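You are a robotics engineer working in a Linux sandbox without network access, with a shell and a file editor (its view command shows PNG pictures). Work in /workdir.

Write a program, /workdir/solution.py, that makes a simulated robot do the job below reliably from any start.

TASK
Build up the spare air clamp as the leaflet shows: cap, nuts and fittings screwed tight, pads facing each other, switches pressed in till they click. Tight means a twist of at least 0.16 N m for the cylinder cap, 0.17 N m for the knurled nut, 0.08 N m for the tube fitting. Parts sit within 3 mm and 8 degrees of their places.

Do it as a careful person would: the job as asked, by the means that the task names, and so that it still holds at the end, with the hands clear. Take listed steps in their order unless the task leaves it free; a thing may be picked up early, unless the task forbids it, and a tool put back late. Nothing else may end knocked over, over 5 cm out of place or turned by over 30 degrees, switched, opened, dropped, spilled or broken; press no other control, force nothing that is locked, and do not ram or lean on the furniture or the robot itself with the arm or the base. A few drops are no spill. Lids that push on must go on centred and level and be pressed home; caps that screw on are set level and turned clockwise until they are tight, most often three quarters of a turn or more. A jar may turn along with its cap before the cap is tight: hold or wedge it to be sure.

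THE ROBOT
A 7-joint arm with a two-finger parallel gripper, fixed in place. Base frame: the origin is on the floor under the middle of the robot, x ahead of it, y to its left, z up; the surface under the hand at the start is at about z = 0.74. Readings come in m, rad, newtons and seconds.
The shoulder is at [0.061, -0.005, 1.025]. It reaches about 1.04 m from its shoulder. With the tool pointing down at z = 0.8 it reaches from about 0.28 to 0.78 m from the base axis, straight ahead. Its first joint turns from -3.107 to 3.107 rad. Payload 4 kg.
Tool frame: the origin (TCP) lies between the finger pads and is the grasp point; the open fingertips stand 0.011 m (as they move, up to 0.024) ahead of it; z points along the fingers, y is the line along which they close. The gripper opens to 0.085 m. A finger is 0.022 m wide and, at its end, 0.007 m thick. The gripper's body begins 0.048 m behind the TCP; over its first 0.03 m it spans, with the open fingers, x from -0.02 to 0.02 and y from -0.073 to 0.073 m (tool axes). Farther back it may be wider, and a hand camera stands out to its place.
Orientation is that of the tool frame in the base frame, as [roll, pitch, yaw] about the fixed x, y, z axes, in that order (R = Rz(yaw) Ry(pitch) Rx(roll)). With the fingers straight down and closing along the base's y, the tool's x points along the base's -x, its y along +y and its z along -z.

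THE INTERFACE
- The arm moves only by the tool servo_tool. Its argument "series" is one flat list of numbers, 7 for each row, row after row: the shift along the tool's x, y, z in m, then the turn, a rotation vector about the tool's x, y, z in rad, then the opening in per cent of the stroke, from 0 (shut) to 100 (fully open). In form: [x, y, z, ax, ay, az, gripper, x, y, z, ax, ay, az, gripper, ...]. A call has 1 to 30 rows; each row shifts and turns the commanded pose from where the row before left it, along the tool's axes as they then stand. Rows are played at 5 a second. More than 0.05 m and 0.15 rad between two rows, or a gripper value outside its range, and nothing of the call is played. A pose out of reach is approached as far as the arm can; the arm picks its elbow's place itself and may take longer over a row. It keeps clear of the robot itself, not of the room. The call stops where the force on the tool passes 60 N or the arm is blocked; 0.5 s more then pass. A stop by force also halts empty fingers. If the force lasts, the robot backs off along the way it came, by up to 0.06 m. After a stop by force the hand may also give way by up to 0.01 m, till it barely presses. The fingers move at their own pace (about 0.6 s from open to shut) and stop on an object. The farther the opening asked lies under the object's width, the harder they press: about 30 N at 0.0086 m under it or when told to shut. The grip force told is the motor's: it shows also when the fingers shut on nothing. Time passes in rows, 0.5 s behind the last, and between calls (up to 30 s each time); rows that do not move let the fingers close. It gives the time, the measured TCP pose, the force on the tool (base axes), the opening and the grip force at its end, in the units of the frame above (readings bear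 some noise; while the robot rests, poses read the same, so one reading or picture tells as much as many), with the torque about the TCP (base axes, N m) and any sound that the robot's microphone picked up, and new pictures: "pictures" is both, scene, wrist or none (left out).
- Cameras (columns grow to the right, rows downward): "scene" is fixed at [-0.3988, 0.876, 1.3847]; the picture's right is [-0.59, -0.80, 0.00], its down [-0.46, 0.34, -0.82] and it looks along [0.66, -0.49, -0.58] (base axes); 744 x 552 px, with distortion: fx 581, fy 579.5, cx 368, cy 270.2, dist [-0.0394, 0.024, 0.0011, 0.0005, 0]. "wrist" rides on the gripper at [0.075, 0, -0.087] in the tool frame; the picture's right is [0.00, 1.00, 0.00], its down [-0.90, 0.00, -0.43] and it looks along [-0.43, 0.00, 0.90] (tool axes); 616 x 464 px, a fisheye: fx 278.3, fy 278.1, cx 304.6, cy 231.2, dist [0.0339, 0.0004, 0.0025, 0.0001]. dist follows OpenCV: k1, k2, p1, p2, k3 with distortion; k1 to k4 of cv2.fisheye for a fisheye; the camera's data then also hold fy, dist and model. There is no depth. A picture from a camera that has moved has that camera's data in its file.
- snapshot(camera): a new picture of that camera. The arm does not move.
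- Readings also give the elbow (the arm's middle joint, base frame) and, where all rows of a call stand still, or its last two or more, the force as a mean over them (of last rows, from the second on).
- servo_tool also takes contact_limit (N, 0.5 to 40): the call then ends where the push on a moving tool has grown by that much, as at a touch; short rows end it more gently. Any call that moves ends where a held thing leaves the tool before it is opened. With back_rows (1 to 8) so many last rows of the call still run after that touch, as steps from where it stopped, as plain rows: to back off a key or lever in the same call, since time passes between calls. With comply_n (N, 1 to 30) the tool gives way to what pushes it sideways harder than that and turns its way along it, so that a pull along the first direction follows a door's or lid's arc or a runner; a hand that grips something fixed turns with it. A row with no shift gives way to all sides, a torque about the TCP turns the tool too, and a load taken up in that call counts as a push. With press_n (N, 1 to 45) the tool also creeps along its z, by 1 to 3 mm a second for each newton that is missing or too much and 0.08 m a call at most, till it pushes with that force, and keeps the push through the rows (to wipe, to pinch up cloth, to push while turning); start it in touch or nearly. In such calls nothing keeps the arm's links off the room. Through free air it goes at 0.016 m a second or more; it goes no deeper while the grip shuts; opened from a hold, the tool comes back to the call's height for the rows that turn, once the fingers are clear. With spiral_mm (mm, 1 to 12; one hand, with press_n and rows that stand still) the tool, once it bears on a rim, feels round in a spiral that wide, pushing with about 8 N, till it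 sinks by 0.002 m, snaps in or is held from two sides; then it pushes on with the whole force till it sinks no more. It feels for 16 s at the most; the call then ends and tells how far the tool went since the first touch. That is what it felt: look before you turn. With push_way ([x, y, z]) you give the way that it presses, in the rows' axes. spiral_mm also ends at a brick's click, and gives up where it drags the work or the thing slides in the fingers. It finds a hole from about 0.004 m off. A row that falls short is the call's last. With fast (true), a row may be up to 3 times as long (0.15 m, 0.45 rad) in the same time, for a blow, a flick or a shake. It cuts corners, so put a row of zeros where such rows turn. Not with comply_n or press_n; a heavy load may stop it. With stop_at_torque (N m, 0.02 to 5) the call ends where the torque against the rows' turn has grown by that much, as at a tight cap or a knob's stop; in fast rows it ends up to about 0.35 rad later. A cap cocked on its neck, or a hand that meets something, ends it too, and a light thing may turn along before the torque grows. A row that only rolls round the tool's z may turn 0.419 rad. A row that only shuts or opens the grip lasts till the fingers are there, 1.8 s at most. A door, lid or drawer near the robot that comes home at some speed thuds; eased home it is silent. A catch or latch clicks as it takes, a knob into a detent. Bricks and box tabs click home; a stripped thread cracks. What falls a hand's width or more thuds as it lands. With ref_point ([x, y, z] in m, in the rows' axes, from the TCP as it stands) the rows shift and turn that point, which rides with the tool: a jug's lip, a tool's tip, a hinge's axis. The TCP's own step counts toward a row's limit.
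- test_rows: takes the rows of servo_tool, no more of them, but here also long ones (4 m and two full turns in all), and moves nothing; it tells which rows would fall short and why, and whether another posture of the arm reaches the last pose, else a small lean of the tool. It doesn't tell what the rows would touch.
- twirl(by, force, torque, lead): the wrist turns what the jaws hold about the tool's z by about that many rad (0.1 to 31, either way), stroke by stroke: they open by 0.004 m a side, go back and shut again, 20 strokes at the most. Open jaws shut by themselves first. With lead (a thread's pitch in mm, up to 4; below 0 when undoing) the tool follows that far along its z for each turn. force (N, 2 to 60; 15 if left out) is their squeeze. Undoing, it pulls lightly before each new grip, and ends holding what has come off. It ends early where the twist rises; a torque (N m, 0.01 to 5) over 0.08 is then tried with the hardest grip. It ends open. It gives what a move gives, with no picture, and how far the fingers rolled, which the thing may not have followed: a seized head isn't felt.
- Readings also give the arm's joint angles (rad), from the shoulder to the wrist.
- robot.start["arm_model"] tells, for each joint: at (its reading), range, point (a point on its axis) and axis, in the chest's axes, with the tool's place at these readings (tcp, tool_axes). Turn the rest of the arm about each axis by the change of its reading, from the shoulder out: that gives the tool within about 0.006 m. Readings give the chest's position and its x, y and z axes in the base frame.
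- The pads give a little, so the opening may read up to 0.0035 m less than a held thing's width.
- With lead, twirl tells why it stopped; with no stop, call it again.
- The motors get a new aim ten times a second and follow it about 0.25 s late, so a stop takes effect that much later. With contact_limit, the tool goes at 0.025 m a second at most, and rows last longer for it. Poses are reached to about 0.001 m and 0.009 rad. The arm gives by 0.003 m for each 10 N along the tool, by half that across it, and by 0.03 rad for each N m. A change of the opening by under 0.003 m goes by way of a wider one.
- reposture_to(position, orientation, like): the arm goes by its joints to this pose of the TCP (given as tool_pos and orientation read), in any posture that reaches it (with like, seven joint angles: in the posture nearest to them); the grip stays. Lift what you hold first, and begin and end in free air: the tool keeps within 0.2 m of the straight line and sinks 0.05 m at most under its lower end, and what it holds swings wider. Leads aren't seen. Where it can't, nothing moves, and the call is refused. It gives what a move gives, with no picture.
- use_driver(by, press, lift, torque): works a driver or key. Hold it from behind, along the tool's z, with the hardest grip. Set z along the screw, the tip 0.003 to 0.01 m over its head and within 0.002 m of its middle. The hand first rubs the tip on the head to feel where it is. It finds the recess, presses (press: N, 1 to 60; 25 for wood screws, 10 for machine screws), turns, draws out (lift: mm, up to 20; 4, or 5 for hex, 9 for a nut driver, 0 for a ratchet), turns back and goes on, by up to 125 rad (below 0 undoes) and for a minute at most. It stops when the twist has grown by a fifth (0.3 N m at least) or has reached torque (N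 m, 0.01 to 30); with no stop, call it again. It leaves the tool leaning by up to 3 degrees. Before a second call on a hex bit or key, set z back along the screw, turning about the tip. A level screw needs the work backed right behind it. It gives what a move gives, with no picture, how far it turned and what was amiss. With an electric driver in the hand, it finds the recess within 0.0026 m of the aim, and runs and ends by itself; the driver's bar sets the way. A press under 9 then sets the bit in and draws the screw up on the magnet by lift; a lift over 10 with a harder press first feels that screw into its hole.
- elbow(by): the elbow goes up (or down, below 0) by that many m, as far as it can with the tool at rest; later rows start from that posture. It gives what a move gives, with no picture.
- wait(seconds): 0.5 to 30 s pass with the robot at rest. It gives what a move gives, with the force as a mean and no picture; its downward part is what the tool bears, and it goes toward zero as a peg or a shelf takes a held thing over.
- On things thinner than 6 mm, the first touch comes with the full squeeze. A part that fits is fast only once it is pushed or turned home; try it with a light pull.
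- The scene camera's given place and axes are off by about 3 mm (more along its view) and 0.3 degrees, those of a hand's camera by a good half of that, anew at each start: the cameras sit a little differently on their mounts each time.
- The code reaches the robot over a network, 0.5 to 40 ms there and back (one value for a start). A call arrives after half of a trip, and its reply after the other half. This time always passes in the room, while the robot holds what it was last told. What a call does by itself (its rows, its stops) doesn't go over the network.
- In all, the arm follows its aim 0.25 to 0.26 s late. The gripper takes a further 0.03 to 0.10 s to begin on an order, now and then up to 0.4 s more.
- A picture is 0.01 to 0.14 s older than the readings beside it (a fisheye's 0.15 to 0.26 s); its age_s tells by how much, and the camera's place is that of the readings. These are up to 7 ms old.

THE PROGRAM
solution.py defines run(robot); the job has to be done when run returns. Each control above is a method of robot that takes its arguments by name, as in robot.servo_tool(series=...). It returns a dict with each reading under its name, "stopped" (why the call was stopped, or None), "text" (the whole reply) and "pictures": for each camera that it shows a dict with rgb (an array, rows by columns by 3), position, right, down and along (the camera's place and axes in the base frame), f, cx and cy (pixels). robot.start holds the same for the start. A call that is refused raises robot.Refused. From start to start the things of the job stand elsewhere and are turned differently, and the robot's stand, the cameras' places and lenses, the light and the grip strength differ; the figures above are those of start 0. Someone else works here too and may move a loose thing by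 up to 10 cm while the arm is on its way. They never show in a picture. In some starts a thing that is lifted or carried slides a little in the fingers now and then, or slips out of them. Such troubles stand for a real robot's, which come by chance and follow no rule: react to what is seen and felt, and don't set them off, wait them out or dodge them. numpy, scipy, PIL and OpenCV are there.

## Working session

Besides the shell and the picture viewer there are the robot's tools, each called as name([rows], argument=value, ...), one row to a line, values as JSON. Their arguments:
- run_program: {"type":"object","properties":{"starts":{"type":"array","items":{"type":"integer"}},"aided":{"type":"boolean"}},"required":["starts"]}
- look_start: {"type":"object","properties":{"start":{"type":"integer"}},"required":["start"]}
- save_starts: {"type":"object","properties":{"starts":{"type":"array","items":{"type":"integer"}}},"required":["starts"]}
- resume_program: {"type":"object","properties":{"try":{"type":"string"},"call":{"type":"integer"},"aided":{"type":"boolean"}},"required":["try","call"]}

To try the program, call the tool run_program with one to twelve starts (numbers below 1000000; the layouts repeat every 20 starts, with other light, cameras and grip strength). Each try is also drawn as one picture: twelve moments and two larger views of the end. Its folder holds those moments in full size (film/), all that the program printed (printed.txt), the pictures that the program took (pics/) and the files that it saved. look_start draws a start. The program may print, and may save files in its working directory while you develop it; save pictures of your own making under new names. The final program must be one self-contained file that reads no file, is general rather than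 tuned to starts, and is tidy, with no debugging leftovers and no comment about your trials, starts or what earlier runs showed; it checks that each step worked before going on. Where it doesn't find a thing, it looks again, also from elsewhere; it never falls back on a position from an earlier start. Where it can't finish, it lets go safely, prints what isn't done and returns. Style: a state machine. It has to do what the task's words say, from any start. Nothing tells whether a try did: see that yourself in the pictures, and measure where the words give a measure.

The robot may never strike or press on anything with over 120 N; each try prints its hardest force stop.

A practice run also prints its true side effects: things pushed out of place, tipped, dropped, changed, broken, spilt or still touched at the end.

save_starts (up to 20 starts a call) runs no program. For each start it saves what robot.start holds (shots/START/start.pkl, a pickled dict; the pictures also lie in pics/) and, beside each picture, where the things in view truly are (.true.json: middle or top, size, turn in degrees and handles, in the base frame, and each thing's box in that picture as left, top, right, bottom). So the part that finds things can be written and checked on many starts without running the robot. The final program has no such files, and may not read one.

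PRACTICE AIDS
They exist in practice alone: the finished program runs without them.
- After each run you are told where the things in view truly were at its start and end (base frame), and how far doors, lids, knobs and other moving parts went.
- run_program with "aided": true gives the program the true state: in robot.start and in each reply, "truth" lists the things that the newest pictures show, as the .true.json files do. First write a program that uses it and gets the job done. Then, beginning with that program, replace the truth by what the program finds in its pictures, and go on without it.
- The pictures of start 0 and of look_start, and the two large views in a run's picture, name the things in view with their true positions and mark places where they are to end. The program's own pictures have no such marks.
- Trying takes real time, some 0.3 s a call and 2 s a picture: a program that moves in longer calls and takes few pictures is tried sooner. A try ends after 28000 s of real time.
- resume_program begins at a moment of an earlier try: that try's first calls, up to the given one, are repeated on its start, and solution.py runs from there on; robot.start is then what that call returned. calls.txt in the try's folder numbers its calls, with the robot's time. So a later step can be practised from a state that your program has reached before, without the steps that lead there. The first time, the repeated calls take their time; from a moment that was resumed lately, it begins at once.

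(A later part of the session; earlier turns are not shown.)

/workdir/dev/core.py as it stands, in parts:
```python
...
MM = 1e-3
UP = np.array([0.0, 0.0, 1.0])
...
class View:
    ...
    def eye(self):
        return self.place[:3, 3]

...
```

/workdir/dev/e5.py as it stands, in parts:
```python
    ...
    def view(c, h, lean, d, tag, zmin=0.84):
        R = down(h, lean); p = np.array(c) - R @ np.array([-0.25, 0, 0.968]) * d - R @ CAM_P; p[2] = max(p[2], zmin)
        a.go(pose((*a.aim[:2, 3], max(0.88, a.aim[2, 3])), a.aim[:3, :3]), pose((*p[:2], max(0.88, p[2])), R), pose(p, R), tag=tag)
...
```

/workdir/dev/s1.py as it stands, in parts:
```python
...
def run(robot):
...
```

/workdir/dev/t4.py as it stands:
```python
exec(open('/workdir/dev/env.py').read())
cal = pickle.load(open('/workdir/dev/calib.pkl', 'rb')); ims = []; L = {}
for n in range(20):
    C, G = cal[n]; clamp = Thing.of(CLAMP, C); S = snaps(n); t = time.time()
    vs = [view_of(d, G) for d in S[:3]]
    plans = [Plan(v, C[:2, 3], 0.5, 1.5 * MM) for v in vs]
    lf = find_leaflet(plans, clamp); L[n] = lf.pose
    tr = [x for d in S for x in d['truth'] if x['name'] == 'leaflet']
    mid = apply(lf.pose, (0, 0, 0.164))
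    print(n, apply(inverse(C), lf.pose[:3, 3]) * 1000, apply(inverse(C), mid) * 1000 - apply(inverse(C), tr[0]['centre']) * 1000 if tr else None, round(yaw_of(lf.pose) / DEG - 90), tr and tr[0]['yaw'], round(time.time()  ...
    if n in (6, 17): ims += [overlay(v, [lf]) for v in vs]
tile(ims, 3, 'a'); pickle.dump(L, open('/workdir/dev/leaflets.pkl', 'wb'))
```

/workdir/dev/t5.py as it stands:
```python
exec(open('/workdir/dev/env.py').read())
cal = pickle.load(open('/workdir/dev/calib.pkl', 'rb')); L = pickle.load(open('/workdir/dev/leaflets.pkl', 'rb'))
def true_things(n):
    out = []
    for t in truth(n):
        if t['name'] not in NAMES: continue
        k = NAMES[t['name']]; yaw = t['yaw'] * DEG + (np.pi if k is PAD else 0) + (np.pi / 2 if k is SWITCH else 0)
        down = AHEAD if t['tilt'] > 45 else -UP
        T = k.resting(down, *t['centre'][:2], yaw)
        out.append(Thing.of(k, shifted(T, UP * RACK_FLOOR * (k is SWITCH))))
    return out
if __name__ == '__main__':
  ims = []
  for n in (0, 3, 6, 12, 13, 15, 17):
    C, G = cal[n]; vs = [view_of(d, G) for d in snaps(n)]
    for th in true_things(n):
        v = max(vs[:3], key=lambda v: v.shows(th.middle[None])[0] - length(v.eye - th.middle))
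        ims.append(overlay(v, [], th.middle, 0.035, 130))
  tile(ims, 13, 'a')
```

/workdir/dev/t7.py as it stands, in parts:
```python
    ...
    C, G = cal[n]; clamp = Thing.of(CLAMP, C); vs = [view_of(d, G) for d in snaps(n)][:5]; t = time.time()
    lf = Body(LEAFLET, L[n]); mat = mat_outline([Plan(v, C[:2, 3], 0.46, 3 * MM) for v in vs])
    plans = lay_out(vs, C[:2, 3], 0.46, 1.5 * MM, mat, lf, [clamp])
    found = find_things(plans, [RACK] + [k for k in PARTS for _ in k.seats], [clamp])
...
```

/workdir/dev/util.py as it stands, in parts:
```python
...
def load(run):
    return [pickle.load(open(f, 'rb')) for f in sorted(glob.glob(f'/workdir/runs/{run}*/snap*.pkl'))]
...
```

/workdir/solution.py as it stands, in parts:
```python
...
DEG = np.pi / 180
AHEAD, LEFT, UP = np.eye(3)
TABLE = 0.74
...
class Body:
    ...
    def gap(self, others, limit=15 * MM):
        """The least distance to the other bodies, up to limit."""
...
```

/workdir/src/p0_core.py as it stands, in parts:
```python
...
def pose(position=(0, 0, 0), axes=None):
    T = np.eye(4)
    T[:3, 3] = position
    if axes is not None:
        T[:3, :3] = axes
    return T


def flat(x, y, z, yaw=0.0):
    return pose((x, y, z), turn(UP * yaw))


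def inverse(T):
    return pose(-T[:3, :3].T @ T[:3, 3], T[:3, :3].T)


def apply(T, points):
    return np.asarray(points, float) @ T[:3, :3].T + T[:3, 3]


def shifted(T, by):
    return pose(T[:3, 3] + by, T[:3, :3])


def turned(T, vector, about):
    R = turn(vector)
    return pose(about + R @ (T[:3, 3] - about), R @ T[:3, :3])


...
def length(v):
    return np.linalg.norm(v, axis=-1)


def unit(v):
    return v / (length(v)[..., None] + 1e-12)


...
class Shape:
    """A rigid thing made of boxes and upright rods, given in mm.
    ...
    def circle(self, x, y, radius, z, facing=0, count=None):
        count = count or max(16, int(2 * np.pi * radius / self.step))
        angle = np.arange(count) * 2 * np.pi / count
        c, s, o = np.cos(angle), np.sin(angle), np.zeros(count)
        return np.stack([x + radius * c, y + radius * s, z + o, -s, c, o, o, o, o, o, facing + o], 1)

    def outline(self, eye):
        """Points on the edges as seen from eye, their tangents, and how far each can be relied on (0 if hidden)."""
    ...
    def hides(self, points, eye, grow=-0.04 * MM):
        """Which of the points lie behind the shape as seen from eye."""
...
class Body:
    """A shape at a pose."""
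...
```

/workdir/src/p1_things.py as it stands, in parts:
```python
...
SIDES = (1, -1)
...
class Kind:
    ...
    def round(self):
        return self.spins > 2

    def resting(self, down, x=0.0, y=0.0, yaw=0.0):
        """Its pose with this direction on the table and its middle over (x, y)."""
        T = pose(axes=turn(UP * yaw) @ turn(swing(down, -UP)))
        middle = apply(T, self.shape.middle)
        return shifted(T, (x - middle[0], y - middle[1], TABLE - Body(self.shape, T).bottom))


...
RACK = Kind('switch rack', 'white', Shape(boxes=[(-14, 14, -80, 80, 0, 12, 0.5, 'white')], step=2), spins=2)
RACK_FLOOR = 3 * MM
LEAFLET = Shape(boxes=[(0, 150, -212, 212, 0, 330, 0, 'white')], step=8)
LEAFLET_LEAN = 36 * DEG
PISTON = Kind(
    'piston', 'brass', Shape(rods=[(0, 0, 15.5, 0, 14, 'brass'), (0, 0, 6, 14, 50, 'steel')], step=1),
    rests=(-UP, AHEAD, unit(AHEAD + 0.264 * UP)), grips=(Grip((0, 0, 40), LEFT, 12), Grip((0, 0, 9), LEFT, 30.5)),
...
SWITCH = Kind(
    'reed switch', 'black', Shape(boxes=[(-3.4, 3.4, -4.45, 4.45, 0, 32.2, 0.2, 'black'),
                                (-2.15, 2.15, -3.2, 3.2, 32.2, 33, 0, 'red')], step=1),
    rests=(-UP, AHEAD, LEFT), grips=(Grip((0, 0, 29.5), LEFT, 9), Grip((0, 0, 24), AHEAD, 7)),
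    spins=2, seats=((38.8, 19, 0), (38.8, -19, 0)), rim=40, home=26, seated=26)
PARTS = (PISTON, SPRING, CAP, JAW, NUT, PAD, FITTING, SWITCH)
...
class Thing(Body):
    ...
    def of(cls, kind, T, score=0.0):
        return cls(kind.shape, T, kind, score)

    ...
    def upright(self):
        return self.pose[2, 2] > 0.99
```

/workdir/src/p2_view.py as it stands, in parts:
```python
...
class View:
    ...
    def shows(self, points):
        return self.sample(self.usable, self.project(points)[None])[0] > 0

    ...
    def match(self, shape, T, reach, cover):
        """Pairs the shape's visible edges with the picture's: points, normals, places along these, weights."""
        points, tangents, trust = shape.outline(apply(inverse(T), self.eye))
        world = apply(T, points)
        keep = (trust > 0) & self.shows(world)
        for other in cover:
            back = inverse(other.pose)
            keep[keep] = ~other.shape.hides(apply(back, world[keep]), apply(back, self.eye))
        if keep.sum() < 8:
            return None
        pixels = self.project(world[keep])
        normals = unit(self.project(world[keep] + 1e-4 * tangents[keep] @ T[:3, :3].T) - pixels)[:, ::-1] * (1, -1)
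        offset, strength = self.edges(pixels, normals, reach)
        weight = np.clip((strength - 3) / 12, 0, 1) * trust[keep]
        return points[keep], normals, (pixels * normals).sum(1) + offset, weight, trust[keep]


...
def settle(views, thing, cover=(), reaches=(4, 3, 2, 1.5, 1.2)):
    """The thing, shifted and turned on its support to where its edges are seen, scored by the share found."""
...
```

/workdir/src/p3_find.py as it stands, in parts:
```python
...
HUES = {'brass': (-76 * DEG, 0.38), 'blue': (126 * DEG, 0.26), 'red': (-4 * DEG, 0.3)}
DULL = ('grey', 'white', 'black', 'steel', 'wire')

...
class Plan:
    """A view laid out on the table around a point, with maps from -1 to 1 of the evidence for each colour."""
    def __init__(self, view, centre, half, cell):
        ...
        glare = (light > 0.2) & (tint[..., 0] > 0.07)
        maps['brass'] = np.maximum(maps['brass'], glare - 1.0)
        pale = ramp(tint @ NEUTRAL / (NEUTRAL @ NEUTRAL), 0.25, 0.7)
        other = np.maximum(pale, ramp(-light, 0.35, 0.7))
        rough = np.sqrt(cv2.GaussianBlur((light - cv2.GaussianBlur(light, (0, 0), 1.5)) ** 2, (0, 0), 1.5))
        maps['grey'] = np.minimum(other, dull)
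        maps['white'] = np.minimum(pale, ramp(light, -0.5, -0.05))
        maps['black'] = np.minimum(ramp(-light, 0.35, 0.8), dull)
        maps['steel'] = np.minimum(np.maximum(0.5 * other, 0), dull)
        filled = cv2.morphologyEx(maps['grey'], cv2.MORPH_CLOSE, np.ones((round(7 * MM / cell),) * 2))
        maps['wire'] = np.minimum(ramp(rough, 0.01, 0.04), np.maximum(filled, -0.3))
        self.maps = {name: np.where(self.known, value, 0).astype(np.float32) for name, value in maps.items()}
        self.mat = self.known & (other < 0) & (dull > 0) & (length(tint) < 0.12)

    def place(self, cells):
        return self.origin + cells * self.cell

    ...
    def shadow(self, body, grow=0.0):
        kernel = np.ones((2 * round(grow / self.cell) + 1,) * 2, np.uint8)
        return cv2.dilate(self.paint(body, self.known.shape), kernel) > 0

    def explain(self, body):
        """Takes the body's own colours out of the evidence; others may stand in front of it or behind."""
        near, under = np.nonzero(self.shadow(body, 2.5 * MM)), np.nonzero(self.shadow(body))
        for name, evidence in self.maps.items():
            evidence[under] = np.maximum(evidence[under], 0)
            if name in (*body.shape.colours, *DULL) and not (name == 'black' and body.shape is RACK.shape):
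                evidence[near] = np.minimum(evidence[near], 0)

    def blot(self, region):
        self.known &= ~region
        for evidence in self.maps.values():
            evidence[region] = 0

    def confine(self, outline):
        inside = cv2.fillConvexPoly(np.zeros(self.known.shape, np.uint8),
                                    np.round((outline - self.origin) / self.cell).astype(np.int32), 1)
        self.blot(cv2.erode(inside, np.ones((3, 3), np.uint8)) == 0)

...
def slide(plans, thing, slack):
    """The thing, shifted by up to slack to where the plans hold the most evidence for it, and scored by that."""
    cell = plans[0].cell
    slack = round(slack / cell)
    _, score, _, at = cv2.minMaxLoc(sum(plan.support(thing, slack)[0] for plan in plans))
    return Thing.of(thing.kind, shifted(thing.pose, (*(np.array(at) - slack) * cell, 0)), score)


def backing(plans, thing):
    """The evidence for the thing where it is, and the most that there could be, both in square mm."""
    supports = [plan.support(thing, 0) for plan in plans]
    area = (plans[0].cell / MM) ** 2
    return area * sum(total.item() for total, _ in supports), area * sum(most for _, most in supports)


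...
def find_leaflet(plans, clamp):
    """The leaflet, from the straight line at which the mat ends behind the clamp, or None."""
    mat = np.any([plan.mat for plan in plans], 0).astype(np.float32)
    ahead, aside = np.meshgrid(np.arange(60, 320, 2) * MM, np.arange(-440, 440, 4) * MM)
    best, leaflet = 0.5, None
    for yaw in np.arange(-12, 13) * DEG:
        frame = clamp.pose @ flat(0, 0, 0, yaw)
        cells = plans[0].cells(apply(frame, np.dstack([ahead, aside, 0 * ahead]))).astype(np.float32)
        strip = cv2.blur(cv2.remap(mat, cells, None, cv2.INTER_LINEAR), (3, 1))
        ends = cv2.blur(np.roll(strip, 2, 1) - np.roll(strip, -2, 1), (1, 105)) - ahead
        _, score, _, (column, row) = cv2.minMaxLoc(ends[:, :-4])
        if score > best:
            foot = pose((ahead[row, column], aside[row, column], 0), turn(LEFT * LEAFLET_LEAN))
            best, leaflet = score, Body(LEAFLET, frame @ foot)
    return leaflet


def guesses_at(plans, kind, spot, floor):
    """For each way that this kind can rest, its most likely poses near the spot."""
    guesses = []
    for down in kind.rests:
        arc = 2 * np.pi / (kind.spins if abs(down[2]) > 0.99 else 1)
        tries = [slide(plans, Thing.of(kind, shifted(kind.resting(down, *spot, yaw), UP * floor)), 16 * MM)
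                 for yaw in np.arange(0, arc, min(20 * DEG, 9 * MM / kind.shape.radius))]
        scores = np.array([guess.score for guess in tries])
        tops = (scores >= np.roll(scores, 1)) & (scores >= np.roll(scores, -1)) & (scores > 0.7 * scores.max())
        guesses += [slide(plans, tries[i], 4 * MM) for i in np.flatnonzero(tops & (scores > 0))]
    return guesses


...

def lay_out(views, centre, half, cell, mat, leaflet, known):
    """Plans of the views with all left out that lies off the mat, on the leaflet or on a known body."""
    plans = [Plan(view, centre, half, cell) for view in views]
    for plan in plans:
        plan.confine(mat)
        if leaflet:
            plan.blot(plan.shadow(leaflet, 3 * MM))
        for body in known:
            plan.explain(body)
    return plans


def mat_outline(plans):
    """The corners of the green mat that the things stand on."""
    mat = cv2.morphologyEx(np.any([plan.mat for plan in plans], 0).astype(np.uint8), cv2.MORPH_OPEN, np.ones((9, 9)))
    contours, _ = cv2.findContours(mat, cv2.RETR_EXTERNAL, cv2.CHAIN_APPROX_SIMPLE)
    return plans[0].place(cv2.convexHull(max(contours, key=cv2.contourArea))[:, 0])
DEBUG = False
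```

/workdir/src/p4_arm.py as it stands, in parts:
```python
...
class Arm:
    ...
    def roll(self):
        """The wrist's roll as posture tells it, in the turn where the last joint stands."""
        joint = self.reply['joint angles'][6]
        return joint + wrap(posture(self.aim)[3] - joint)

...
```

```bash
cd /workdir; python3 - <<'EOF'
s = open('src/p2_view.py').read()
s = s.replace('''        points, tangents, trust = shape.outline(apply(inverse(T), self.eye))
        world = apply(T, points)
        keep = (trust > 0) & self.shows(world)
        for other in cover:
            back = inverse(other.pose)
            keep[keep] = ~other.shape.hides(apply(back, world[keep]), apply(back, self.eye))
''', '''        if not self.shows(apply(T, shape.corners)).any():
            return None
        points, tangents, trust = shape.outline(apply(inverse(T), self.eye))
        world = apply(T, points)
        keep = (trust > 0) & self.shows(world)
        ray = unit(apply(T, shape.middle) - self.eye)
        for other in cover:
            if length(np.cross(other.middle - self.eye, ray)) < shape.radius + other.shape.radius:
                back = inverse(other.pose)
                keep[keep] = ~other.shape.hides(apply(back, world[keep]), apply(back, self.eye))
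''')
open('src/p2_view.py', 'w').write(s)
s = open('src/p1_things.py').read()
s = s.replace("Shape(rods=[(0, 0, 15.5, 0, 14, 'brass'), (0, 0, 6, 14, 50, 'steel')], step=1)", "Shape(rods=[(0, 0, 15.5, 0, 10, 'steel'), (0, 0, 15.5, 10, 14, 'brass'), (0, 0, 6, 14, 50, 'steel')], step=1)")
open('src/p1_things.py', 'w').write(s)
EOF
cat > dev/prof.py <<'EOF'
import cProfile, pstats, sys
f = sys.argv.pop(1)
cProfile.run(open(f).read(), '/tmp/prof'); pstats.Stats('/tmp/prof').sort_stats('cumtime').print_stats(22)
EOF
python3 dev/prof.py dev/t7.py "[5]" | cut -c1-150 | tail -30
python3 - <<'EOF'
exec(open('/workdir/dev/env.py').read())
S = load('008'); print([(i, s['tag']) for i, s in enumerate(S)])
EOF
```

```text
         3085218 function calls (3069876 primitive calls) in 35.972 seconds

   Ordered by: cumulative time
   List reduced from 2355 to 22 due to restriction <22>

   ncalls  tottime  percall  cumtime  percall filename:lineno(function)
    391/1    0.069    0.000   36.014   36.014 {built-in method builtins.exec}
        1    0.010    0.010   31.794   31.794 <string>:709(find_things)
       62    0.145    0.002   21.793    0.351 <string>:690(guesses_at)
    19320    2.562    0.000   20.225    0.001 <string>:606(support)
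     5080    0.261    0.000   19.838    0.004 {built-in method builtins.sum}
     3490    0.211    0.000   19.626    0.006 <string>:624(slide)
    20940    0.122    0.000   18.881    0.001 <string>:628(<genexpr>)
    14119    9.552    0.001    9.552    0.001 {matchTemplate}
       17    0.006    0.000    9.443    0.555 <string>:733(choose)
       50    0.003    0.000    7.922    0.158 <string>:501(settle)
       50    0.171    0.003    7.910    0.158 <string>:469(adjust)
     1250    0.357    0.000    6.628    0.005 <string>:448(match)
    10966    1.572    0.000    4.847    0.000 <string>:575(paint)
       10    0.292    0.029    2.272    0.227 <string>:534(__init__)
   156692    2.059    0.000    2.059    0.000 {method 'reduce' of 'numpy.ufunc' objects}
     3329    0.192    0.000    1.903    0.001 <string>:280(resting)
      843    0.394    0.000    1.851    0.002 <string>:135(outline)
        1    0.001    0.001    1.806    1.806 <string>:748(lay_out)
      835    0.525    0.001    1.532    0.002 <string>:433(edges)
    63492    1.466    0.000    1.530    0.000 <string>:51(apply)
    30286    1.470    0.000    1.526    0.000 <string>:569(cells)


[(0, ''), (1, ''), (2, ''), (3, ''), (4, ''), (5, ''), (6, ''), (7, ''), (8, ''), (9, ''), (10, 'piston hover'), (11, 'piston in'), (12, '')]
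```

```bash
cd /workdir; python3 - <<'EOF'
s = open('src/p3_find.py').read()
old = s[s.index('def guesses_at('):s.index('def lay_out(')]
new = '''def guesses_at(plans, kind, spot, floor, rests):
    """For each of these ways to rest, the most likely poses of the kind near the spot."""
    plans = sorted(plans, key=lambda plan: length(plan.view.eye[:2] - spot) - plan.view.shows(np.array([(*spot, TABLE)]))[0])[:2]
    guesses = []
    for down in rests:
        arc = 2 * np.pi / (kind.spins if abs(down[2]) > 0.99 else 1)
        tries = [slide(plans, Thing.of(kind, shifted(kind.resting(down, *spot, yaw), UP * floor)), 16 * MM)
                 for yaw in np.arange(0, arc, min(20 * DEG, 10 * MM / kind.shape.radius))]
        scores = np.array([guess.score for guess in tries])
        tops = (scores >= np.roll(scores, 1)) & (scores >= np.roll(scores, -1)) & (scores > 0.7 * scores.max())
        guesses += [slide(plans, tries[i], 4 * MM) for i in np.flatnonzero(tops & (scores > 0))]
    return guesses


def likeness(plans, thing):
    """The share of its outline that has the right colours, and the area of that in square mm."""
    evidence, most = backing(plans, thing)
    return evidence / max(most, 0.3 * (thing.shape.radius / MM) ** 2), evidence


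def identify(plans, kinds, spot, known):
    """What stands at the spot, or None. Other ways to rest are tried unless it is plainly upright."""
    racks = [body for body in known if body.shape is RACK.shape]
    floor = RACK_FLOOR * (SWITCH in kinds and Body(SWITCH.shape, flat(*spot, TABLE)).gap(racks) < 12 * MM)
    fits = []
    for ways in (np.s_[:1], np.s_[1:]):
        rated = [(guess, *likeness(plans, guess))
                 for kind in kinds for guess in guesses_at(plans, kind, spot, floor, kind.rests[ways])]
        most = max([area for _, _, area in rated] + [area for _, _, area in fits], default=0)
        settled = [settle([plan.view for plan in plans], guess, known)
                   for guess, share, area in rated if share > 0.15 and area > 0.6 * most]
        fits += [(fit, *likeness(plans, fit)) for fit in settled]
        best = max(fits, key=lambda fit: fit[0].score + 0.15 * fit[0].upright + 0.5 * fit[2] / most, default=None)
        if DEBUG: print('    ', spot.round(2), [(f.kind.name, f.down.round(1).tolist(), round(a, 2), round(b), round(f.score, 2)) for f, a, b in fits])
        if best and best[0].score > 0.6 and best[1] > 0.5:
            break
    return best[0] if best and best[0].score > 0.25 and best[1] > 0.2 else None


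def find_things(plans, wanted, known):
    """Things of the wanted kinds among the known bodies, each kind as often as it is listed at the most."""
    found = []
    seen = np.maximum(sum(plan.known.astype(np.float32) for plan in plans), 1)
    for colour, size, least in SEEDS:
        kinds = [kind for kind in (RACK, *PARTS) if kind.colour == colour]
        tried = np.zeros(seen.shape, np.uint8)
        for _ in range(10):
            sure = [thing.kind for thing in found if thing.score > 0.55]
            if all(sure.count(kind) >= wanted.count(kind) for kind in kinds):
                break
            evidence = sum(np.maximum(plan.maps[colour], 0) for plan in plans) / seen * (tried == 0)
            _, heat, _, at = cv2.minMaxLoc(cv2.GaussianBlur(evidence, (0, 0), size / plans[0].cell))
            if heat < least:
                break
            thing = identify(plans, kinds, plans[0].place(np.array(at)), [*known, *found])
            cv2.circle(tried, at, round((size + 8 * MM) / plans[0].cell), 1, -1)
            if thing:
                found.append(thing)
                for plan in plans:
                    plan.explain(thing)
    found.sort(key=lambda thing: -thing.score)
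    return [thing for kind in dict.fromkeys(wanted)
            for thing in [thing for thing in found if thing.kind is kind][:wanted.count(kind)]]


'''
s = s.replace(old, new)
s = s.replace("DULL = (", "SEEDS = (('white', 10 * MM, 0.35), ('grey', 10 * MM, 0.4), ('brass', 7 * MM, 0.1), ('blue', 5 * MM, 0.1),\n         ('black', 4 * MM, 0.1), ('wire', 5 * MM, 0.15))\nDULL = (")
old = s[s.index('def lay_out('):s.index('def mat_outline(')]
new = '''def lay_out(views, centre, half, cell, mat, leaflet, known):
    """Plans of the views with all left out that lies off the mat, on the leaflet or on a known body."""
    plans = [Plan(view, centre, half, cell) for view in views]
    for plan in plans:
        plan.confine(mat)
        if leaflet:
            plan.blot(plan.shadow(leaflet, 4 * MM))
        for body in known:
            plan.explain(body)
    return plans


'''
s = s.replace(old, new)
open('src/p3_find.py', 'w').write(s)
s = open('dev/t7.py').read()
s = s.replace("1.5 * MM, mat", "2 * MM, mat")
open('dev/t7.py', 'w').write(s)
EOF
python3 dev/t7.py "range(0,20,2)" > /tmp/a.txt & python3 dev/t7.py "range(1,20,2)"; wait; cat /tmp/a.txt
```

```text
1 [array([-161.,  -56.,    6.])] ['spring 2.1mm 0deg', 'reed switch 0.6mm 7deg', 'reed switch 0.2mm -18deg'] 22.7 {'piston': 0.74, 'spring': 0.54, 'er cap': 0.94, 'jaw': 0.55, 'ed nut': 0.78, 'ip pad': 0.67, 'itting': 0.64, 'switch': 0.65}
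3 [array([-166.,  -70.,    6.])] ['MISS spring', 'jaw 1.7mm -5deg', 'reed switch 0.5mm 6deg', 'FALSE spring [ 0.36 -0.06  0.75] 0.26'] 18.7 {'piston': 0.62, 'spring': 0.26, 'er cap': 0.78, 'jaw': 0.34, 'ed nut': 0.58, 'ip pad': 0.63, 'itting': 0.46, 'switch': 0.56}
5 [array([-162.,  -55.,    6.])] ['spring 3.3mm 0deg', 'MISS tube fitting'] 20.1 {'piston': 0.59, 'spring': 0.54, 'er cap': 0.97, 'jaw': 0.56, 'ed nut': 0.77, 'ip pad': 0.8, 'itting': 0.68, 'switch': 0.71}
7 [array([-161.,  -51.,    6.])] ['MISS piston', 'MISS spring', 'MISS tube fitting', 'FALSE spring [0.38 0.15 0.75] 0.43'] 11.6 {'piston': 9, 'spring': 0.43, 'er cap': 0.91, 'jaw': 0.71, 'ed nut': 0.81, 'ip pad': 0.83, 'itting': 0.7, 'switch': 0.7}
9 [array([-160.,  -55.,    6.])] ['MISS piston', 'MISS spring', 'MISS tube fitting', 'MISS reed switch', 'FALSE spring [0.75 0.38 0.75] 0.37', 'FALSE tube fitting [0.77 0.41 0.75] 0.27', 'FALSE reed switch [0.74 0.42 0.74] 0.32'] 22.6 {'piston': 9, 'spring': 0.37, 'er cap': 0.94, 'jaw': 0.58, 'ed nut': 0.8, 'ip pad': 0.71, 'itting': 0.27, 'switch': 0.32}
11 [array([-162.,  -55.,    6.])] ['MISS spring', 'reed switch 0.6mm 8deg', 'FALSE spring [0.43 0.07 0.75] 0.25'] 15.3 {'piston': 0.66, 'spring': 0.25, 'er cap': 0.95, 'jaw': 0.58, 'ed nut': 0.8, 'ip pad': 0.75, 'itting': 0.73, 'switch': 0.73}
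13 [array([-162.,  -57.,    6.])] ['MISS piston', 'MISS spring', 'MISS tube fitting', 'MISS tube fitting', 'reed switch 0.9mm -22deg', 'FALSE piston [0.68 0.26 0.76] 0.42', 'FALSE tube fitting [0.68 0.33 0.75] 0.27'] 21.4 {'piston': 0.42, 'spring': 9, 'er cap': 0.92, 'jaw': 0.58, 'ed nut': 0.74, 'ip pad': 0.81, 'itting': 0.27, 'switch': 0.6}
15 [array([-160.,  -51.,    6.])] ['reed switch 0.4mm -31deg'] 21.5 {'piston': 0.59, 'spring': 0.4, 'er cap': 0.79, 'jaw': 0.47, 'ed nut': 0.7, 'ip pad': 0.7, 'itting': 0.42, 'switch': 0.57}
17 [array([-161.,  -55.,    6.])] ['MISS piston', 'MISS tube fitting', 'FALSE tube fitting [0.72 0.29 0.75] 0.30'] 17.4 {'piston': 9, 'spring': 0.64, 'er cap': 0.98, 'jaw': 0.66, 'ed nut': 0.85, 'ip pad': 0.77, 'itting': 0.3, 'switch': 0.71}
19 [array([-161.,  -52.,    6.])] ['MISS tube fitting'] 8.5 {'piston': 0.76, 'spring': 0.65, 'er cap': 0.97, 'jaw': 0.61, 'ed nut': 0.82, 'ip pad': 0.87, 'itting': 0.72, 'switch': 0.72}
0 [array([-161.,  -56.,    6.])] ['MISS piston', 'MISS spring', 'MISS reed switch', 'FALSE piston [0.64 0.3  0.76] 0.49', 'FALSE spring [0.61 0.2  0.75] 0.44', 'FALSE reed switch [0.66 0.33 0.74] 0.59'] 23.5 {'piston': 0.49, 'spring': 0.44, 'er cap': 0.97, 'jaw': 0.7, 'ed nut': 0.77, 'ip pad': 0.85, 'itting': 0.71, 'switch': 0.59}
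2 [array([-161.,  -50.,    6.])] ['MISS piston', 'MISS spring', 'grip pad 0.4mm 4deg', 'MISS tube fitting', 'reed switch 0.3mm 16deg', 'MISS tube fitting', 'MISS reed switch', 'FALSE spring [0.38 0.15 0.75] 0.54', 'FALSE reed switch [ 0.68 -0.13  0.76] 0.53'] 20.8 {'piston': 9, 'spring': 0.54, 'er cap': 0.94, 'jaw': 0.5, 'ed nut': 0.79, 'ip pad': 0.76, 'itting': 9, 'switch': 0.53}
4 [array([-160.,  -56.,    6.])] ['MISS spring', 'MISS reed switch', 'MISS tube fitting', 'MISS reed switch', 'FALSE spring [ 0.65 -0.01  0.75] 0.36', 'FALSE tube fitting [0.89 0.18 0.75] 0.25', 'FALSE reed switch [0.88 0.21 0.74] 0.38', 'FALSE reed switch [0.86 0.18 0.74] 0.33'] 18.5 {'piston': 0.59, 'spring': 0.36, 'er cap': 0.96, 'jaw': 0.64, 'ed nut': 0.78, 'ip pad': 0.78, 'itting': 0.25, 'switch': 0.33}
6 [array([-162.,  -57.,    6.])] ['MISS piston', 'MISS spring', 'MISS cylinder cap', 'MISS tube fitting', 'reed switch 0.7mm 8deg', 'MISS tube fitting', 'FALSE piston [0.88 0.05 0.75] 0.41', 'FALSE spring [ 0.65 -0.08  0.75] 0.35', 'FALSE tube fitting [0.91 0.12 0.75] 0.25'] 20.0 {'piston': 0.41, 'spring': 0.35, 'er cap': 9, 'jaw': 0.65, 'ed nut': 0.76, 'ip pad': 0.72, 'itting': 0.25, 'switch': 0.7}
8 [array([-161.,  -55.,    6.])] ['MISS spring', 'MISS tube fitting', 'MISS reed switch', 'FALSE spring [ 0.93 -0.04  0.75] 0.40', 'FALSE tube fitting [0.97 0.01 0.75] 0.32', 'FALSE reed switch [0.98 0.08 0.74] 0.61'] 15.9 {'piston': 0.67, 'spring': 0.4, 'er cap': 0.99, 'jaw': 0.69, 'ed nut': 0.79, 'ip pad': 0.77, 'itting': 0.32, 'switch': 0.61}
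10 [array([-161.,  -51.,    6.])] ['spring 1.7mm 0deg', 'reed switch 0.5mm -14deg', 'reed switch 0.6mm -16deg'] 10.4 {'piston': 0.71, 'spring': 0.57, 'er cap': 0.95, 'jaw': 0.68, 'ed nut': 0.75, 'ip pad': 0.7, 'itting': 0.67, 'switch': 0.63}
12 [array([-162.,  -57.,    6.])] ['MISS spring', 'MISS tube fitting', 'MISS reed switch', 'FALSE spring [0.58 0.24 0.75] 0.44', 'FALSE tube fitting [0.67 0.24 0.75] 0.28', 'FALSE reed switch [0.66 0.33 0.74] 0.59'] 15.7 {'piston': 0.76, 'spring': 0.44, 'er cap': 0.91, 'jaw': 0.61, 'ed nut': 0.83, 'ip pad': 0.84, 'itting': 0.28, 'switch': 0.59}
14 [array([-162.,  -55.,    6.])] ['MISS spring', 'reed switch 0.5mm -90deg', 'FALSE spring [0.65 0.23 0.75] 0.41'] 15.1 {'piston': 0.67, 'spring': 0.41, 'er cap': 0.96, 'jaw': 0.64, 'ed nut': 0.72, 'ip pad': 0.79, 'itting': 0.67, 'switch': 0.57}
16 [array([-161.,  -51.,    6.])] ['MISS piston', 'REST spring', 'MISS tube fitting'] 12.5 {'piston': 9, 'spring': 0.51, 'er cap': 0.99, 'jaw': 0.71, 'ed nut': 0.79, 'ip pad': 0.77, 'itting': 0.72, 'switch': 0.71}
18 [array([-162.,  -56.,    6.])] ['MISS spring', 'jaw 2.2mm -6deg', 'MISS tube fitting', 'reed switch 0.9mm -15deg', 'MISS tube fitting', 'reed switch 0.4mm -7deg', 'FALSE spring [ 0.65 -0.08  0.75] 0.42'] 20.7 {'piston': 0.76, 'spring': 0.42, 'er cap': 0.94, 'jaw': 0.33, 'ed nut': 0.79, 'ip pad': 0.76, 'itting': 9, 'switch': 0.68}
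```

```bash
cd /workdir; python3 - <<'EOF'
s = open('src/p3_find.py').read()
s = s.replace("guesses += [slide(plans, tries[i], 4 * MM) for i", "guesses += [slide(plans, tries[i], 0.7 * kind.shape.radius) for i")
old = s[s.index('def mat_outline('):s.index('DEBUG = False')]
new = '''def mat_outline(plans, clamp, wide):
    """The corners of the green mat that the things stand on, as far as it lies within wide of the clamp's sides."""
    mat = cv2.morphologyEx(np.any([plan.mat for plan in plans], 0).astype(np.uint8), cv2.MORPH_OPEN, np.ones((5, 5)))
    contours, _ = cv2.findContours(mat, cv2.RETR_EXTERNAL, cv2.CHAIN_APPROX_SIMPLE)
    outline = plans[0].place(cv2.convexHull(max(contours, key=cv2.contourArea))[:, 0])
    band = apply(clamp.pose, [(-1, -wide, 0), (1, -wide, 0), (1, wide, 0), (-1, wide, 0)])[:, :2]
    return cv2.intersectConvexConvex(np.float32(outline / MM), np.float32(band / MM))[1][:, 0] * MM
'''
s = s.replace(old, new)
open('src/p3_find.py', 'w').write(s)
s = open('dev/t7.py').read()
s = s.replace("for v in vs])", "for v in vs], clamp, 0.37)")
open('dev/t7.py', 'w').write(s)
EOF
python3 dev/t7.py "[2,7]" d | cut -c1-420
```

```text
     [0.36 0.26] [('switch rack', [-0.0, -0.0, -1.0], np.float32(0.53), 15188, 0.4)]
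     [0.36 0.26] [('switch rack', [-0.0, -0.0, -1.0], np.float32(0.53), 15188, 0.4)]
     [0.4  0.46] []
     [0.4  0.46] []
     [0.57 0.46] [('jaw', [-0.0, -0.0, -1.0], np.float32(0.77), 8763, 0.2), ('jaw', [-0.0, -0.0, -1.0], np.float32(0.75), 10363, 0.63)]
     [0.41 0.46] [('jaw', [-0.0, -0.0, -1.0], np.float32(0.56), 6927, 0.5)]
     [0.41 0.46] [('jaw', [-0.0, -0.0, -1.0], np.float32(0.56), 6927, 0.5), ('jaw', [-1.0, -0.0, -0.0], np.float32(0.49), 5419, 0.28)]
     [0.36 0.33] [('grip pad', [-0.0, -0.0, -1.0], np.float32(0.67), 4728, 0.75), ('grip pad', [-0.0, -0.0, -1.0], np.float32(0.62), 4166, 0.66)]
     [0.31 0.28] [('knurled nut', [-0.0, -0.0, -1.0], np.float32(0.82), 2052, 0.35), ('grip pad', [-0.0, -0.0, -1.0], np.float32(0.75), 1569, 0.16), ('grip pad', [-0.0, -0.0, -1.0], np.float32(0.67), 1775, 0.21), ('grip pad', [-0.0, -0.0, -1.0], np.float32(0.7), 1803, 0.21), ('grip pad', [-0.0, -0.0, -1.0], np.float32(0.72), 1538, 0.17)]
     [0.31 0.28] [('knurled nut', [-0.0, -0.0, -1.0], np.float32(0.82), 2052, 0.35), ('grip pad', [-0.0, -0.0, -1.0], np.float32(0.75), 1569, 0.16), ('grip pad', [-0.0, -0.0, -1.0], np.float32(0.67), 1775, 0.21), ('grip pad', [-0.0, -0.0, -1.0], np.float32(0.7), 1803, 0.21), ('grip pad', [-0.0, -0.0, -1.0], np.float32(0.72), 1538, 0.17), ('knurled nut', [1.0, -0.0, -0.0], np.float32(0.88), 2147, 0.32), ('knurled nut'
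     [0.34 0.05] [('knurled nut', [-0.0, -0.0, -1.0], np.float32(0.58), 1421, 0.81)]
     [0.45 0.08] [('knurled nut', [-0.0, -0.0, -1.0], np.float32(0.3), 777, 0.79)]
     [0.45 0.08] [('knurled nut', [-0.0, -0.0, -1.0], np.float32(0.3), 777, 0.79), ('knurled nut', [1.0, -0.0, -0.0], np.float32(0.4), 967, 0.34), ('knurled nut', [1.0, -0.0, -0.0], np.float32(0.4), 964, 0.34)]
     [0.72 0.06] [('piston', [-0.0, -0.0, -1.0], np.float32(0.5), 195, 0.42), ('knurled nut', [-0.0, -0.0, -1.0], np.float32(0.9), 297, 0.56), ('grip pad', [-0.0, -0.0, -1.0], np.float32(0.82), 351, 0.41), ('grip pad', [-0.0, -0.0, -1.0], np.float32(0.78), 317, 0.84), ('grip pad', [-0.0, -0.0, -1.0], np.float32(0.8), 380, 0.93)]
     [0.33 0.51] [('cylinder cap', [-0.0, -0.0, -1.0], np.float32(0.9), 5950, 0.94)]
     [ 0.47 -0.02] []
     [ 0.47 -0.02] []
     [0.43 0.14] []
     [0.43 0.14] []
     [0.47 0.  ] [('tube fitting', [-0.0, -0.0, -1.0], np.float32(0.46), 299, 0.59)]
     [0.47 0.  ] [('tube fitting', [-0.0, -0.0, -1.0], np.float32(0.46), 299, 0.59)]
     [0.43 0.16] [('tube fitting', [-0.0, -0.0, -1.0], np.float32(0.53), 884, 0.47)]
     [0.43 0.16] [('tube fitting', [-0.0, -0.0, -1.0], np.float32(0.53), 884, 0.47)]
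     [0.36 0.19] [('reed switch', [-0.0, -0.0, -1.0], np.float32(0.42), 836, 0.64), ('reed switch', [-0.0, -0.0, -1.0], np.float32(0.44), 836, 0.57)]
     [0.36 0.19] [('reed switch', [-0.0, -0.0, -1.0], np.float32(0.42), 836, 0.64), ('reed switch', [-0.0, -0.0, -1.0], np.float32(0.44), 836, 0.57), ('reed switch', [1.0, -0.0, -0.0], np.float32(0.25), 548, 0.0), ('reed switch', [1.0, -0.0, -0.0], np.float32(0.25), 552, 0.0), ('reed switch', [-0.0, 1.0, -0.0], np.float32(0.26), 549, 0.0), ('reed switch', [-0.0, 1.0, -0.0], np.float32(0.26), 545, 0.0)]
     [0.36 0.15] [('reed switch', [-0.0, -0.0, -1.0], np.float32(0.38), 615, 0.49), ('reed switch', [-0.0, -0.0, -1.0], np.float32(0.4), 621, 0.59), ('reed switch', [-0.0, -0.0, -1.0], np.float32(0.44), 644, 0.6)]
     [0.36 0.15] [('reed switch', [-0.0, -0.0, -1.0], np.float32(0.38), 615, 0.49), ('reed switch', [-0.0, -0.0, -1.0], np.float32(0.4), 621, 0.59), ('reed switch', [-0.0, -0.0, -1.0], np.float32(0.44), 644, 0.6), ('reed switch', [1.0, -0.0, -0.0], np.float32(0.22), 452, 0.0), ('reed switch', [1.0, -0.0, -0.0], np.float32(0.24), 484, 0.0), ('reed switch', [-0.0, 1.0, -0.0], np.float32(0.24), 417, 0.0)]
     [0.53 0.56] [('spring', [-0.0, -0.0, -1.0], np.float32(0.17), 247, 0.56)]
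     [0.53 0.56] [('spring', [-0.0, -0.0, -1.0], np.float32(0.17), 247, 0.56), ('spring', [1.0, -0.0, -0.0], np.float32(0.25), 310, 0.53), ('spring', [1.0, -0.0, -0.0], np.float32(0.16), 240, 0.38), ('spring', [1.0, -0.0, -0.0], np.float32(0.25), 310, 0.53), ('spring', [1.0, -0.0, -0.0], np.float32(0.15), 232, 0.47)]
2 [array([-162.,  -70.,    6.])] ['MISS piston', 'MISS spring', 'reed switch 0.3mm 16deg', 'reed switch 0.4mm -21deg'] 15.7 {'piston': 9, 'spring': 9, 'er cap': 0.94, 'jaw': 0.5, 'ed nut': 0.79, 'ip pad': 0.75, 'itting': 0.47, 'switch': 0.6}
     [0.36 0.26] [('switch rack', [-0.0, -0.0, -1.0], np.float32(0.44), 12811, 0.49)]
     [0.36 0.26] [('switch rack', [-0.0, -0.0, -1.0], np.float32(0.44), 12811, 0.49)]
     [0.65 0.28] [('jaw', [-0.0, -0.0, -1.0], np.float32(0.53), 8168, 0.29), ('jaw', [-0.0, -0.0, -1.0], np.float32(0.7), 11717, 0.71)]
     [0.71 0.51] [('jaw', [-0.0, -0.0, -1.0], np.float32(0.56), 763, 0.3), ('jaw', [-0.0, -0.0, -1.0], np.float32(0.71), 1058, 0.78), ('jaw', [-0.0, -0.0, -1.0], np.float32(0.65), 754, 0.29)]
     [0.36 0.46] [('knurled nut', [-0.0, -0.0, -1.0], np.float32(0.83), 1963, 0.5)]
     [0.36 0.46] [('knurled nut', [-0.0, -0.0, -1.0], np.float32(0.83), 1963, 0.5), ('knurled nut', [1.0, -0.0, -0.0], np.float32(0.75), 1582, 0.4), ('knurled nut', [1.0, -0.0, -0.0], np.float32(0.75), 1702, 0.42), ('knurled nut', [1.0, -0.0, -0.0], np.float32(0.75), 1581, 0.4), ('knurled nut', [1.0, -0.0, -0.0], np.float32(0.75), 1702, 0.42)]
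     [0.41 0.14] [('knurled nut', [-0.0, -0.0, -1.0], np.float32(0.7), 1981, 0.81)]
     [0.58 0.01] [('knurled nut', [-0.0, -0.0, -1.0], np.float32(0.8), 1020, 0.88)]
     [0.63 0.42] [('grip pad', [-0.0, -0.0, -1.0], np.float32(0.83), 2979, 0.86)]
     [ 0.45 -0.01] [('grip pad', [-0.0, -0.0, -1.0], np.float32(0.34), 689, 0.41), ('grip pad', [-0.0, -0.0, -1.0], np.float32(0.6), 1136, 0.83)]
     [0.58 0.16] []
     [0.58 0.16] []
     [0.43 0.38] [('cylinder cap', [-0.0, -0.0, -1.0], np.float32(0.94), 10296, 0.91)]
     [ 0.52 -0.04] []
     [ 0.52 -0.04] []
     [ 0.52 -0.02] [('tube fitting', [-0.0, -0.0, -1.0], np.float32(0.5), 322, 0.7)]
     [ 0.52 -0.02] [('tube fitting', [-0.0, -0.0, -1.0], np.float32(0.5), 322, 0.7)]
     [0.59 0.14] []
     [0.59 0.14] [('tube fitting', [1.0, -0.0, -0.0], np.float32(0.58), 799, 0.59)]
     [0.36 0.19] [('reed switch', [-0.0, -0.0, -1.0], np.float32(0.53), 1086, 0.76), ('reed switch', [-0.0, -0.0, -1.0], np.float32(0.56), 1054, 0.57), ('reed switch', [-0.0, -0.0, -1.0], np.float32(0.53), 1056, 0.67)]
     [0.36 0.15] [('reed switch', [-0.0, -0.0, -1.0], np.float32(0.5), 834, 0.73), ('reed switch', [-0.0, -0.0, -1.0], np.float32(0.5), 810, 0.61)]
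     [0.36 0.15] [('reed switch', [-0.0, -0.0, -1.0], np.float32(0.5), 834, 0.73), ('reed switch', [-0.0, -0.0, -1.0], np.float32(0.5), 810, 0.61), ('reed switch', [1.0, -0.0, -0.0], np.float32(0.26), 541, 0.0), ('reed switch', [1.0, -0.0, -0.0], np.float32(0.2), 394, 0.0)]
     [0.79 0.47] [('spring', [-0.0, -0.0, -1.0], np.float32(0.73), 269, 0.27)]
     [0.79 0.47] [('spring', [-0.0, -0.0, -1.0], np.float32(0.73), 269, 0.27), ('spring', [1.0, -0.0, -0.0], np.float32(0.93), 259, 0.35), ('spring', [1.0, -0.0, -0.0], np.float32(0.72), 236, 0.3), ('spring', [1.0, -0.0, -0.0], np.float32(0.93), 257, 0.38), ('spring', [1.0, -0.0, -0.0], np.float32(0.63), 209, 0.31)]
     [0.63 0.48] [('spring', [-0.0, -0.0, -1.0], np.float32(0.27), 355, 0.68)]
     [0.63 0.48] [('spring', [-0.0, -0.0, -1.0], np.float32(0.27), 355, 0.68), ('spring', [1.0, -0.0, -0.0], np.float32(0.37), 420, 0.47), ('spring', [1.0, -0.0, -0.0], np.float32(0.34), 414, 0.59), ('spring', [1.0, -0.0, -0.0], np.float32(0.37), 418, 0.48), ('spring', [1.0, -0.0, -0.0], np.float32(0.33), 405, 0.63)]
7 [array([-162.,  -70.,    6.])] ['MISS piston'] 8.3 {'piston': 9, 'spring': 0.68, 'er cap': 0.91, 'jaw': 0.71, 'ed nut': 0.81, 'ip pad': 0.83, 'itting': 0.59, 'switch': 0.73}
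```

```bash
cd /workdir; python3 - <<'EOF'
s = open('src/p3_find.py').read()
s = s.replace("maps['steel'] = np.minimum(np.maximum(0.5 * other, 0), dull)", "maps['steel'] = 0.4 * np.maximum(other, 0)")
s = s.replace("np.maximum(filled, -0.3)", "np.maximum(filled, 0)")
s = s.replace("UP * floor)), 16 * MM)", "UP * floor)), 24 * MM)")
s = s.replace("plan.shadow(leaflet, 4 * MM)", "plan.shadow(leaflet, 3 * MM)")
s = s.replace("foot = pose((ahead[row, column], aside", "foot = pose((ahead[row, column] - 2 * MM, aside")
s = s.replace('''    return best[0] if best and best[0].score > 0.25 and best[1] > 0.2 else None
''', '''    if best is None or best[1] < 0.15:
        return None
    thing = polish([plan.view for plan in plans], best[0], known)
    return thing if thing.score > 0.3 else None
''')
open('src/p3_find.py', 'w').write(s)
s = open('src/p2_view.py').read()
s += '''
def polish(views, thing, cover):
    """Settles the thing anew from poses nearby, unless nearly all of its edges are found already."""
    nudges = [flat(*(2.5 * MM * way)) for way in (AHEAD, -AHEAD, LEFT, -LEFT)]
    starts = [nudge @ thing.pose for nudge in nudges]
    if not (thing.kind.round and thing.upright):
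        starts += [turned(thing.pose, UP * s * 2.5 * MM / thing.shape.radius, thing.middle) for s in SIDES]
    for T in starts:
        if thing.score > 0.7:
            break
        thing = max(thing, settle(views, Thing.of(thing.kind, T), cover, (2.5, 2, 1.5, 1.2)), key=lambda fit: fit.score)
    return thing

'''
open('src/p2_view.py', 'w').write(s)
s = open('src/p1_things.py').read()
s = s.replace("Shape(rods=[(0, 0, 15.5, 0, 10, 'steel'), (0, 0, 15.5, 10, 14, 'brass'), (0, 0, 6, 14, 50, 'steel')], step=1)", "Shape(rods=[(0, 0, 15.5, 0, 14, 'brass'), (0, 0, 6, 14, 50, 'steel')], step=1)")
s = s.replace("(0, 150, -212, 212, 0, 330", "(0, 150, -218, 218, 0, 332")
open('src/p1_things.py', 'w').write(s)
EOF
python3 dev/t4.py > /dev/null; python3 dev/t7.py "range(0,20,2)" > /tmp/a.txt & python3 dev/t7.py "range(1,20,2)"; wait; cat /tmp/a.txt
```

```text
1 [array([-160.,  -70.,    6.])] ['reed switch 0.6mm 7deg', 'reed switch 0.3mm -9deg'] 13.1 {'piston': 0.77, 'spring': 0.63, 'er cap': 0.94, 'jaw': 0.61, 'ed nut': 0.78, 'ip pad': 0.68, 'itting': 0.64, 'switch': 0.71}
3 [array([-160.,  -70.,    6.])] ['reed switch 0.3mm 14deg', 'reed switch 0.4mm -28deg'] 20.6 {'piston': 0.6, 'spring': 0.38, 'er cap': 0.78, 'jaw': 0.47, 'ed nut': 0.63, 'ip pad': 0.63, 'itting': 0.46, 'switch': 0.58}
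5 [array([-160.,  -71.,    6.])] ['spring 1.8mm 0deg', 'reed switch 0.6mm 73deg'] 13.4 {'piston': 0.72, 'spring': 0.6, 'er cap': 0.97, 'jaw': 0.56, 'ed nut': 0.77, 'ip pad': 0.8, 'itting': 0.65, 'switch': 0.62}
7 [array([-160.,  -70.,    6.])] [] 8.2 {'piston': 0.81, 'spring': 0.68, 'er cap': 0.91, 'jaw': 0.71, 'ed nut': 0.81, 'ip pad': 0.83, 'itting': 0.6, 'switch': 0.73}
9 [array([-160.,  -70.,    6.])] [] 12.3 {'piston': 0.65, 'spring': 0.59, 'er cap': 0.94, 'jaw': 0.58, 'ed nut': 0.8, 'ip pad': 0.71, 'itting': 0.65, 'switch': 0.71}
11 [array([-160.,  -70.,    6.])] ['reed switch 0.6mm 8deg', 'reed switch 0.2mm 6deg'] 11.0 {'piston': 0.73, 'spring': 0.67, 'er cap': 0.95, 'jaw': 0.63, 'ed nut': 0.8, 'ip pad': 0.75, 'itting': 0.73, 'switch': 0.7}
13 [array([-160.,  -70.,    6.])] ['MISS tube fitting', 'reed switch 0.9mm -12deg'] 18.2 {'piston': 0.63, 'spring': 0.53, 'er cap': 0.92, 'jaw': 0.59, 'ed nut': 0.74, 'ip pad': 0.81, 'itting': 0.54, 'switch': 0.6}
15 [array([-160.,  -70.,    6.])] ['reed switch 0.4mm -9deg', 'reed switch 0.3mm -22deg'] 15.6 {'piston': 0.63, 'spring': 0.4, 'er cap': 0.79, 'jaw': 0.49, 'ed nut': 0.7, 'ip pad': 0.7, 'itting': 0.42, 'switch': 0.6}
17 [array([-160.,  -70.,    6.])] [] 10.9 {'piston': 0.71, 'spring': 0.64, 'er cap': 0.98, 'jaw': 0.66, 'ed nut': 0.85, 'ip pad': 0.77, 'itting': 0.59, 'switch': 0.71}
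19 [array([-160.,  -70.,    6.])] ['MISS tube fitting'] 12.7 {'piston': 0.68, 'spring': 0.65, 'er cap': 0.97, 'jaw': 0.61, 'ed nut': 0.82, 'ip pad': 0.87, 'itting': 0.72, 'switch': 0.74}
0 [array([-160.,  -70.,    6.])] ['reed switch 0.4mm -11deg'] 10.6 {'piston': 0.73, 'spring': 0.69, 'er cap': 0.97, 'jaw': 0.7, 'ed nut': 0.77, 'ip pad': 0.85, 'itting': 0.71, 'switch': 0.72}
2 [array([-160.,  -70.,    6.])] ['reed switch 0.3mm 10deg', 'reed switch 0.3mm -23deg'] 23.3 {'piston': 0.55, 'spring': 0.57, 'er cap': 0.94, 'jaw': 0.5, 'ed nut': 0.79, 'ip pad': 0.75, 'itting': 0.47, 'switch': 0.61}
4 [array([-160.,  -70.,    6.])] [] 13.1 {'piston': 0.71, 'spring': 0.53, 'er cap': 0.96, 'jaw': 0.64, 'ed nut': 0.78, 'ip pad': 0.78, 'itting': 0.61, 'switch': 0.71}
6 [array([-160.,  -70.,    6.])] ['MISS cylinder cap', 'reed switch 0.7mm 8deg', 'MISS tube fitting'] 10.5 {'piston': 0.68, 'spring': 0.62, 'er cap': 9, 'jaw': 0.65, 'ed nut': 0.76, 'ip pad': 0.72, 'itting': 0.62, 'switch': 0.7}
8 [array([-160.,  -70.,    6.])] [] 7.9 {'piston': 0.66, 'spring': 0.73, 'er cap': 0.99, 'jaw': 0.69, 'ed nut': 0.79, 'ip pad': 0.77, 'itting': 0.72, 'switch': 0.75}
10 [array([-160.,  -70.,    6.])] ['reed switch 0.5mm 11deg', 'reed switch 0.6mm -13deg'] 11.4 {'piston': 0.7, 'spring': 0.65, 'er cap': 0.95, 'jaw': 0.69, 'ed nut': 0.75, 'ip pad': 0.7, 'itting': 0.67, 'switch': 0.65}
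12 [array([-160.,  -70.,    6.])] [] 8.4 {'piston': 0.68, 'spring': 0.84, 'er cap': 0.91, 'jaw': 0.61, 'ed nut': 0.83, 'ip pad': 0.84, 'itting': 0.74, 'switch': 0.73}
14 [array([-160.,  -70.,    6.])] [] 10.5 {'piston': 0.76, 'spring': 0.62, 'er cap': 0.96, 'jaw': 0.64, 'ed nut': 0.72, 'ip pad': 0.79, 'itting': 0.68, 'switch': 0.7}
16 [array([-160.,  -70.,    6.])] [] 7.3 {'piston': 0.78, 'spring': 0.65, 'er cap': 0.99, 'jaw': 0.71, 'ed nut': 0.79, 'ip pad': 0.77, 'itting': 0.63, 'switch': 0.75}
18 [array([-160.,  -70.,    6.])] ['reed switch 0.9mm -6deg', 'reed switch 0.3mm 7deg'] 14.7 {'piston': 0.7, 'spring': 0.72, 'er cap': 0.94, 'jaw': 0.48, 'ed nut': 0.79, 'ip pad': 0.76, 'itting': 0.64, 'switch': 0.71}
```

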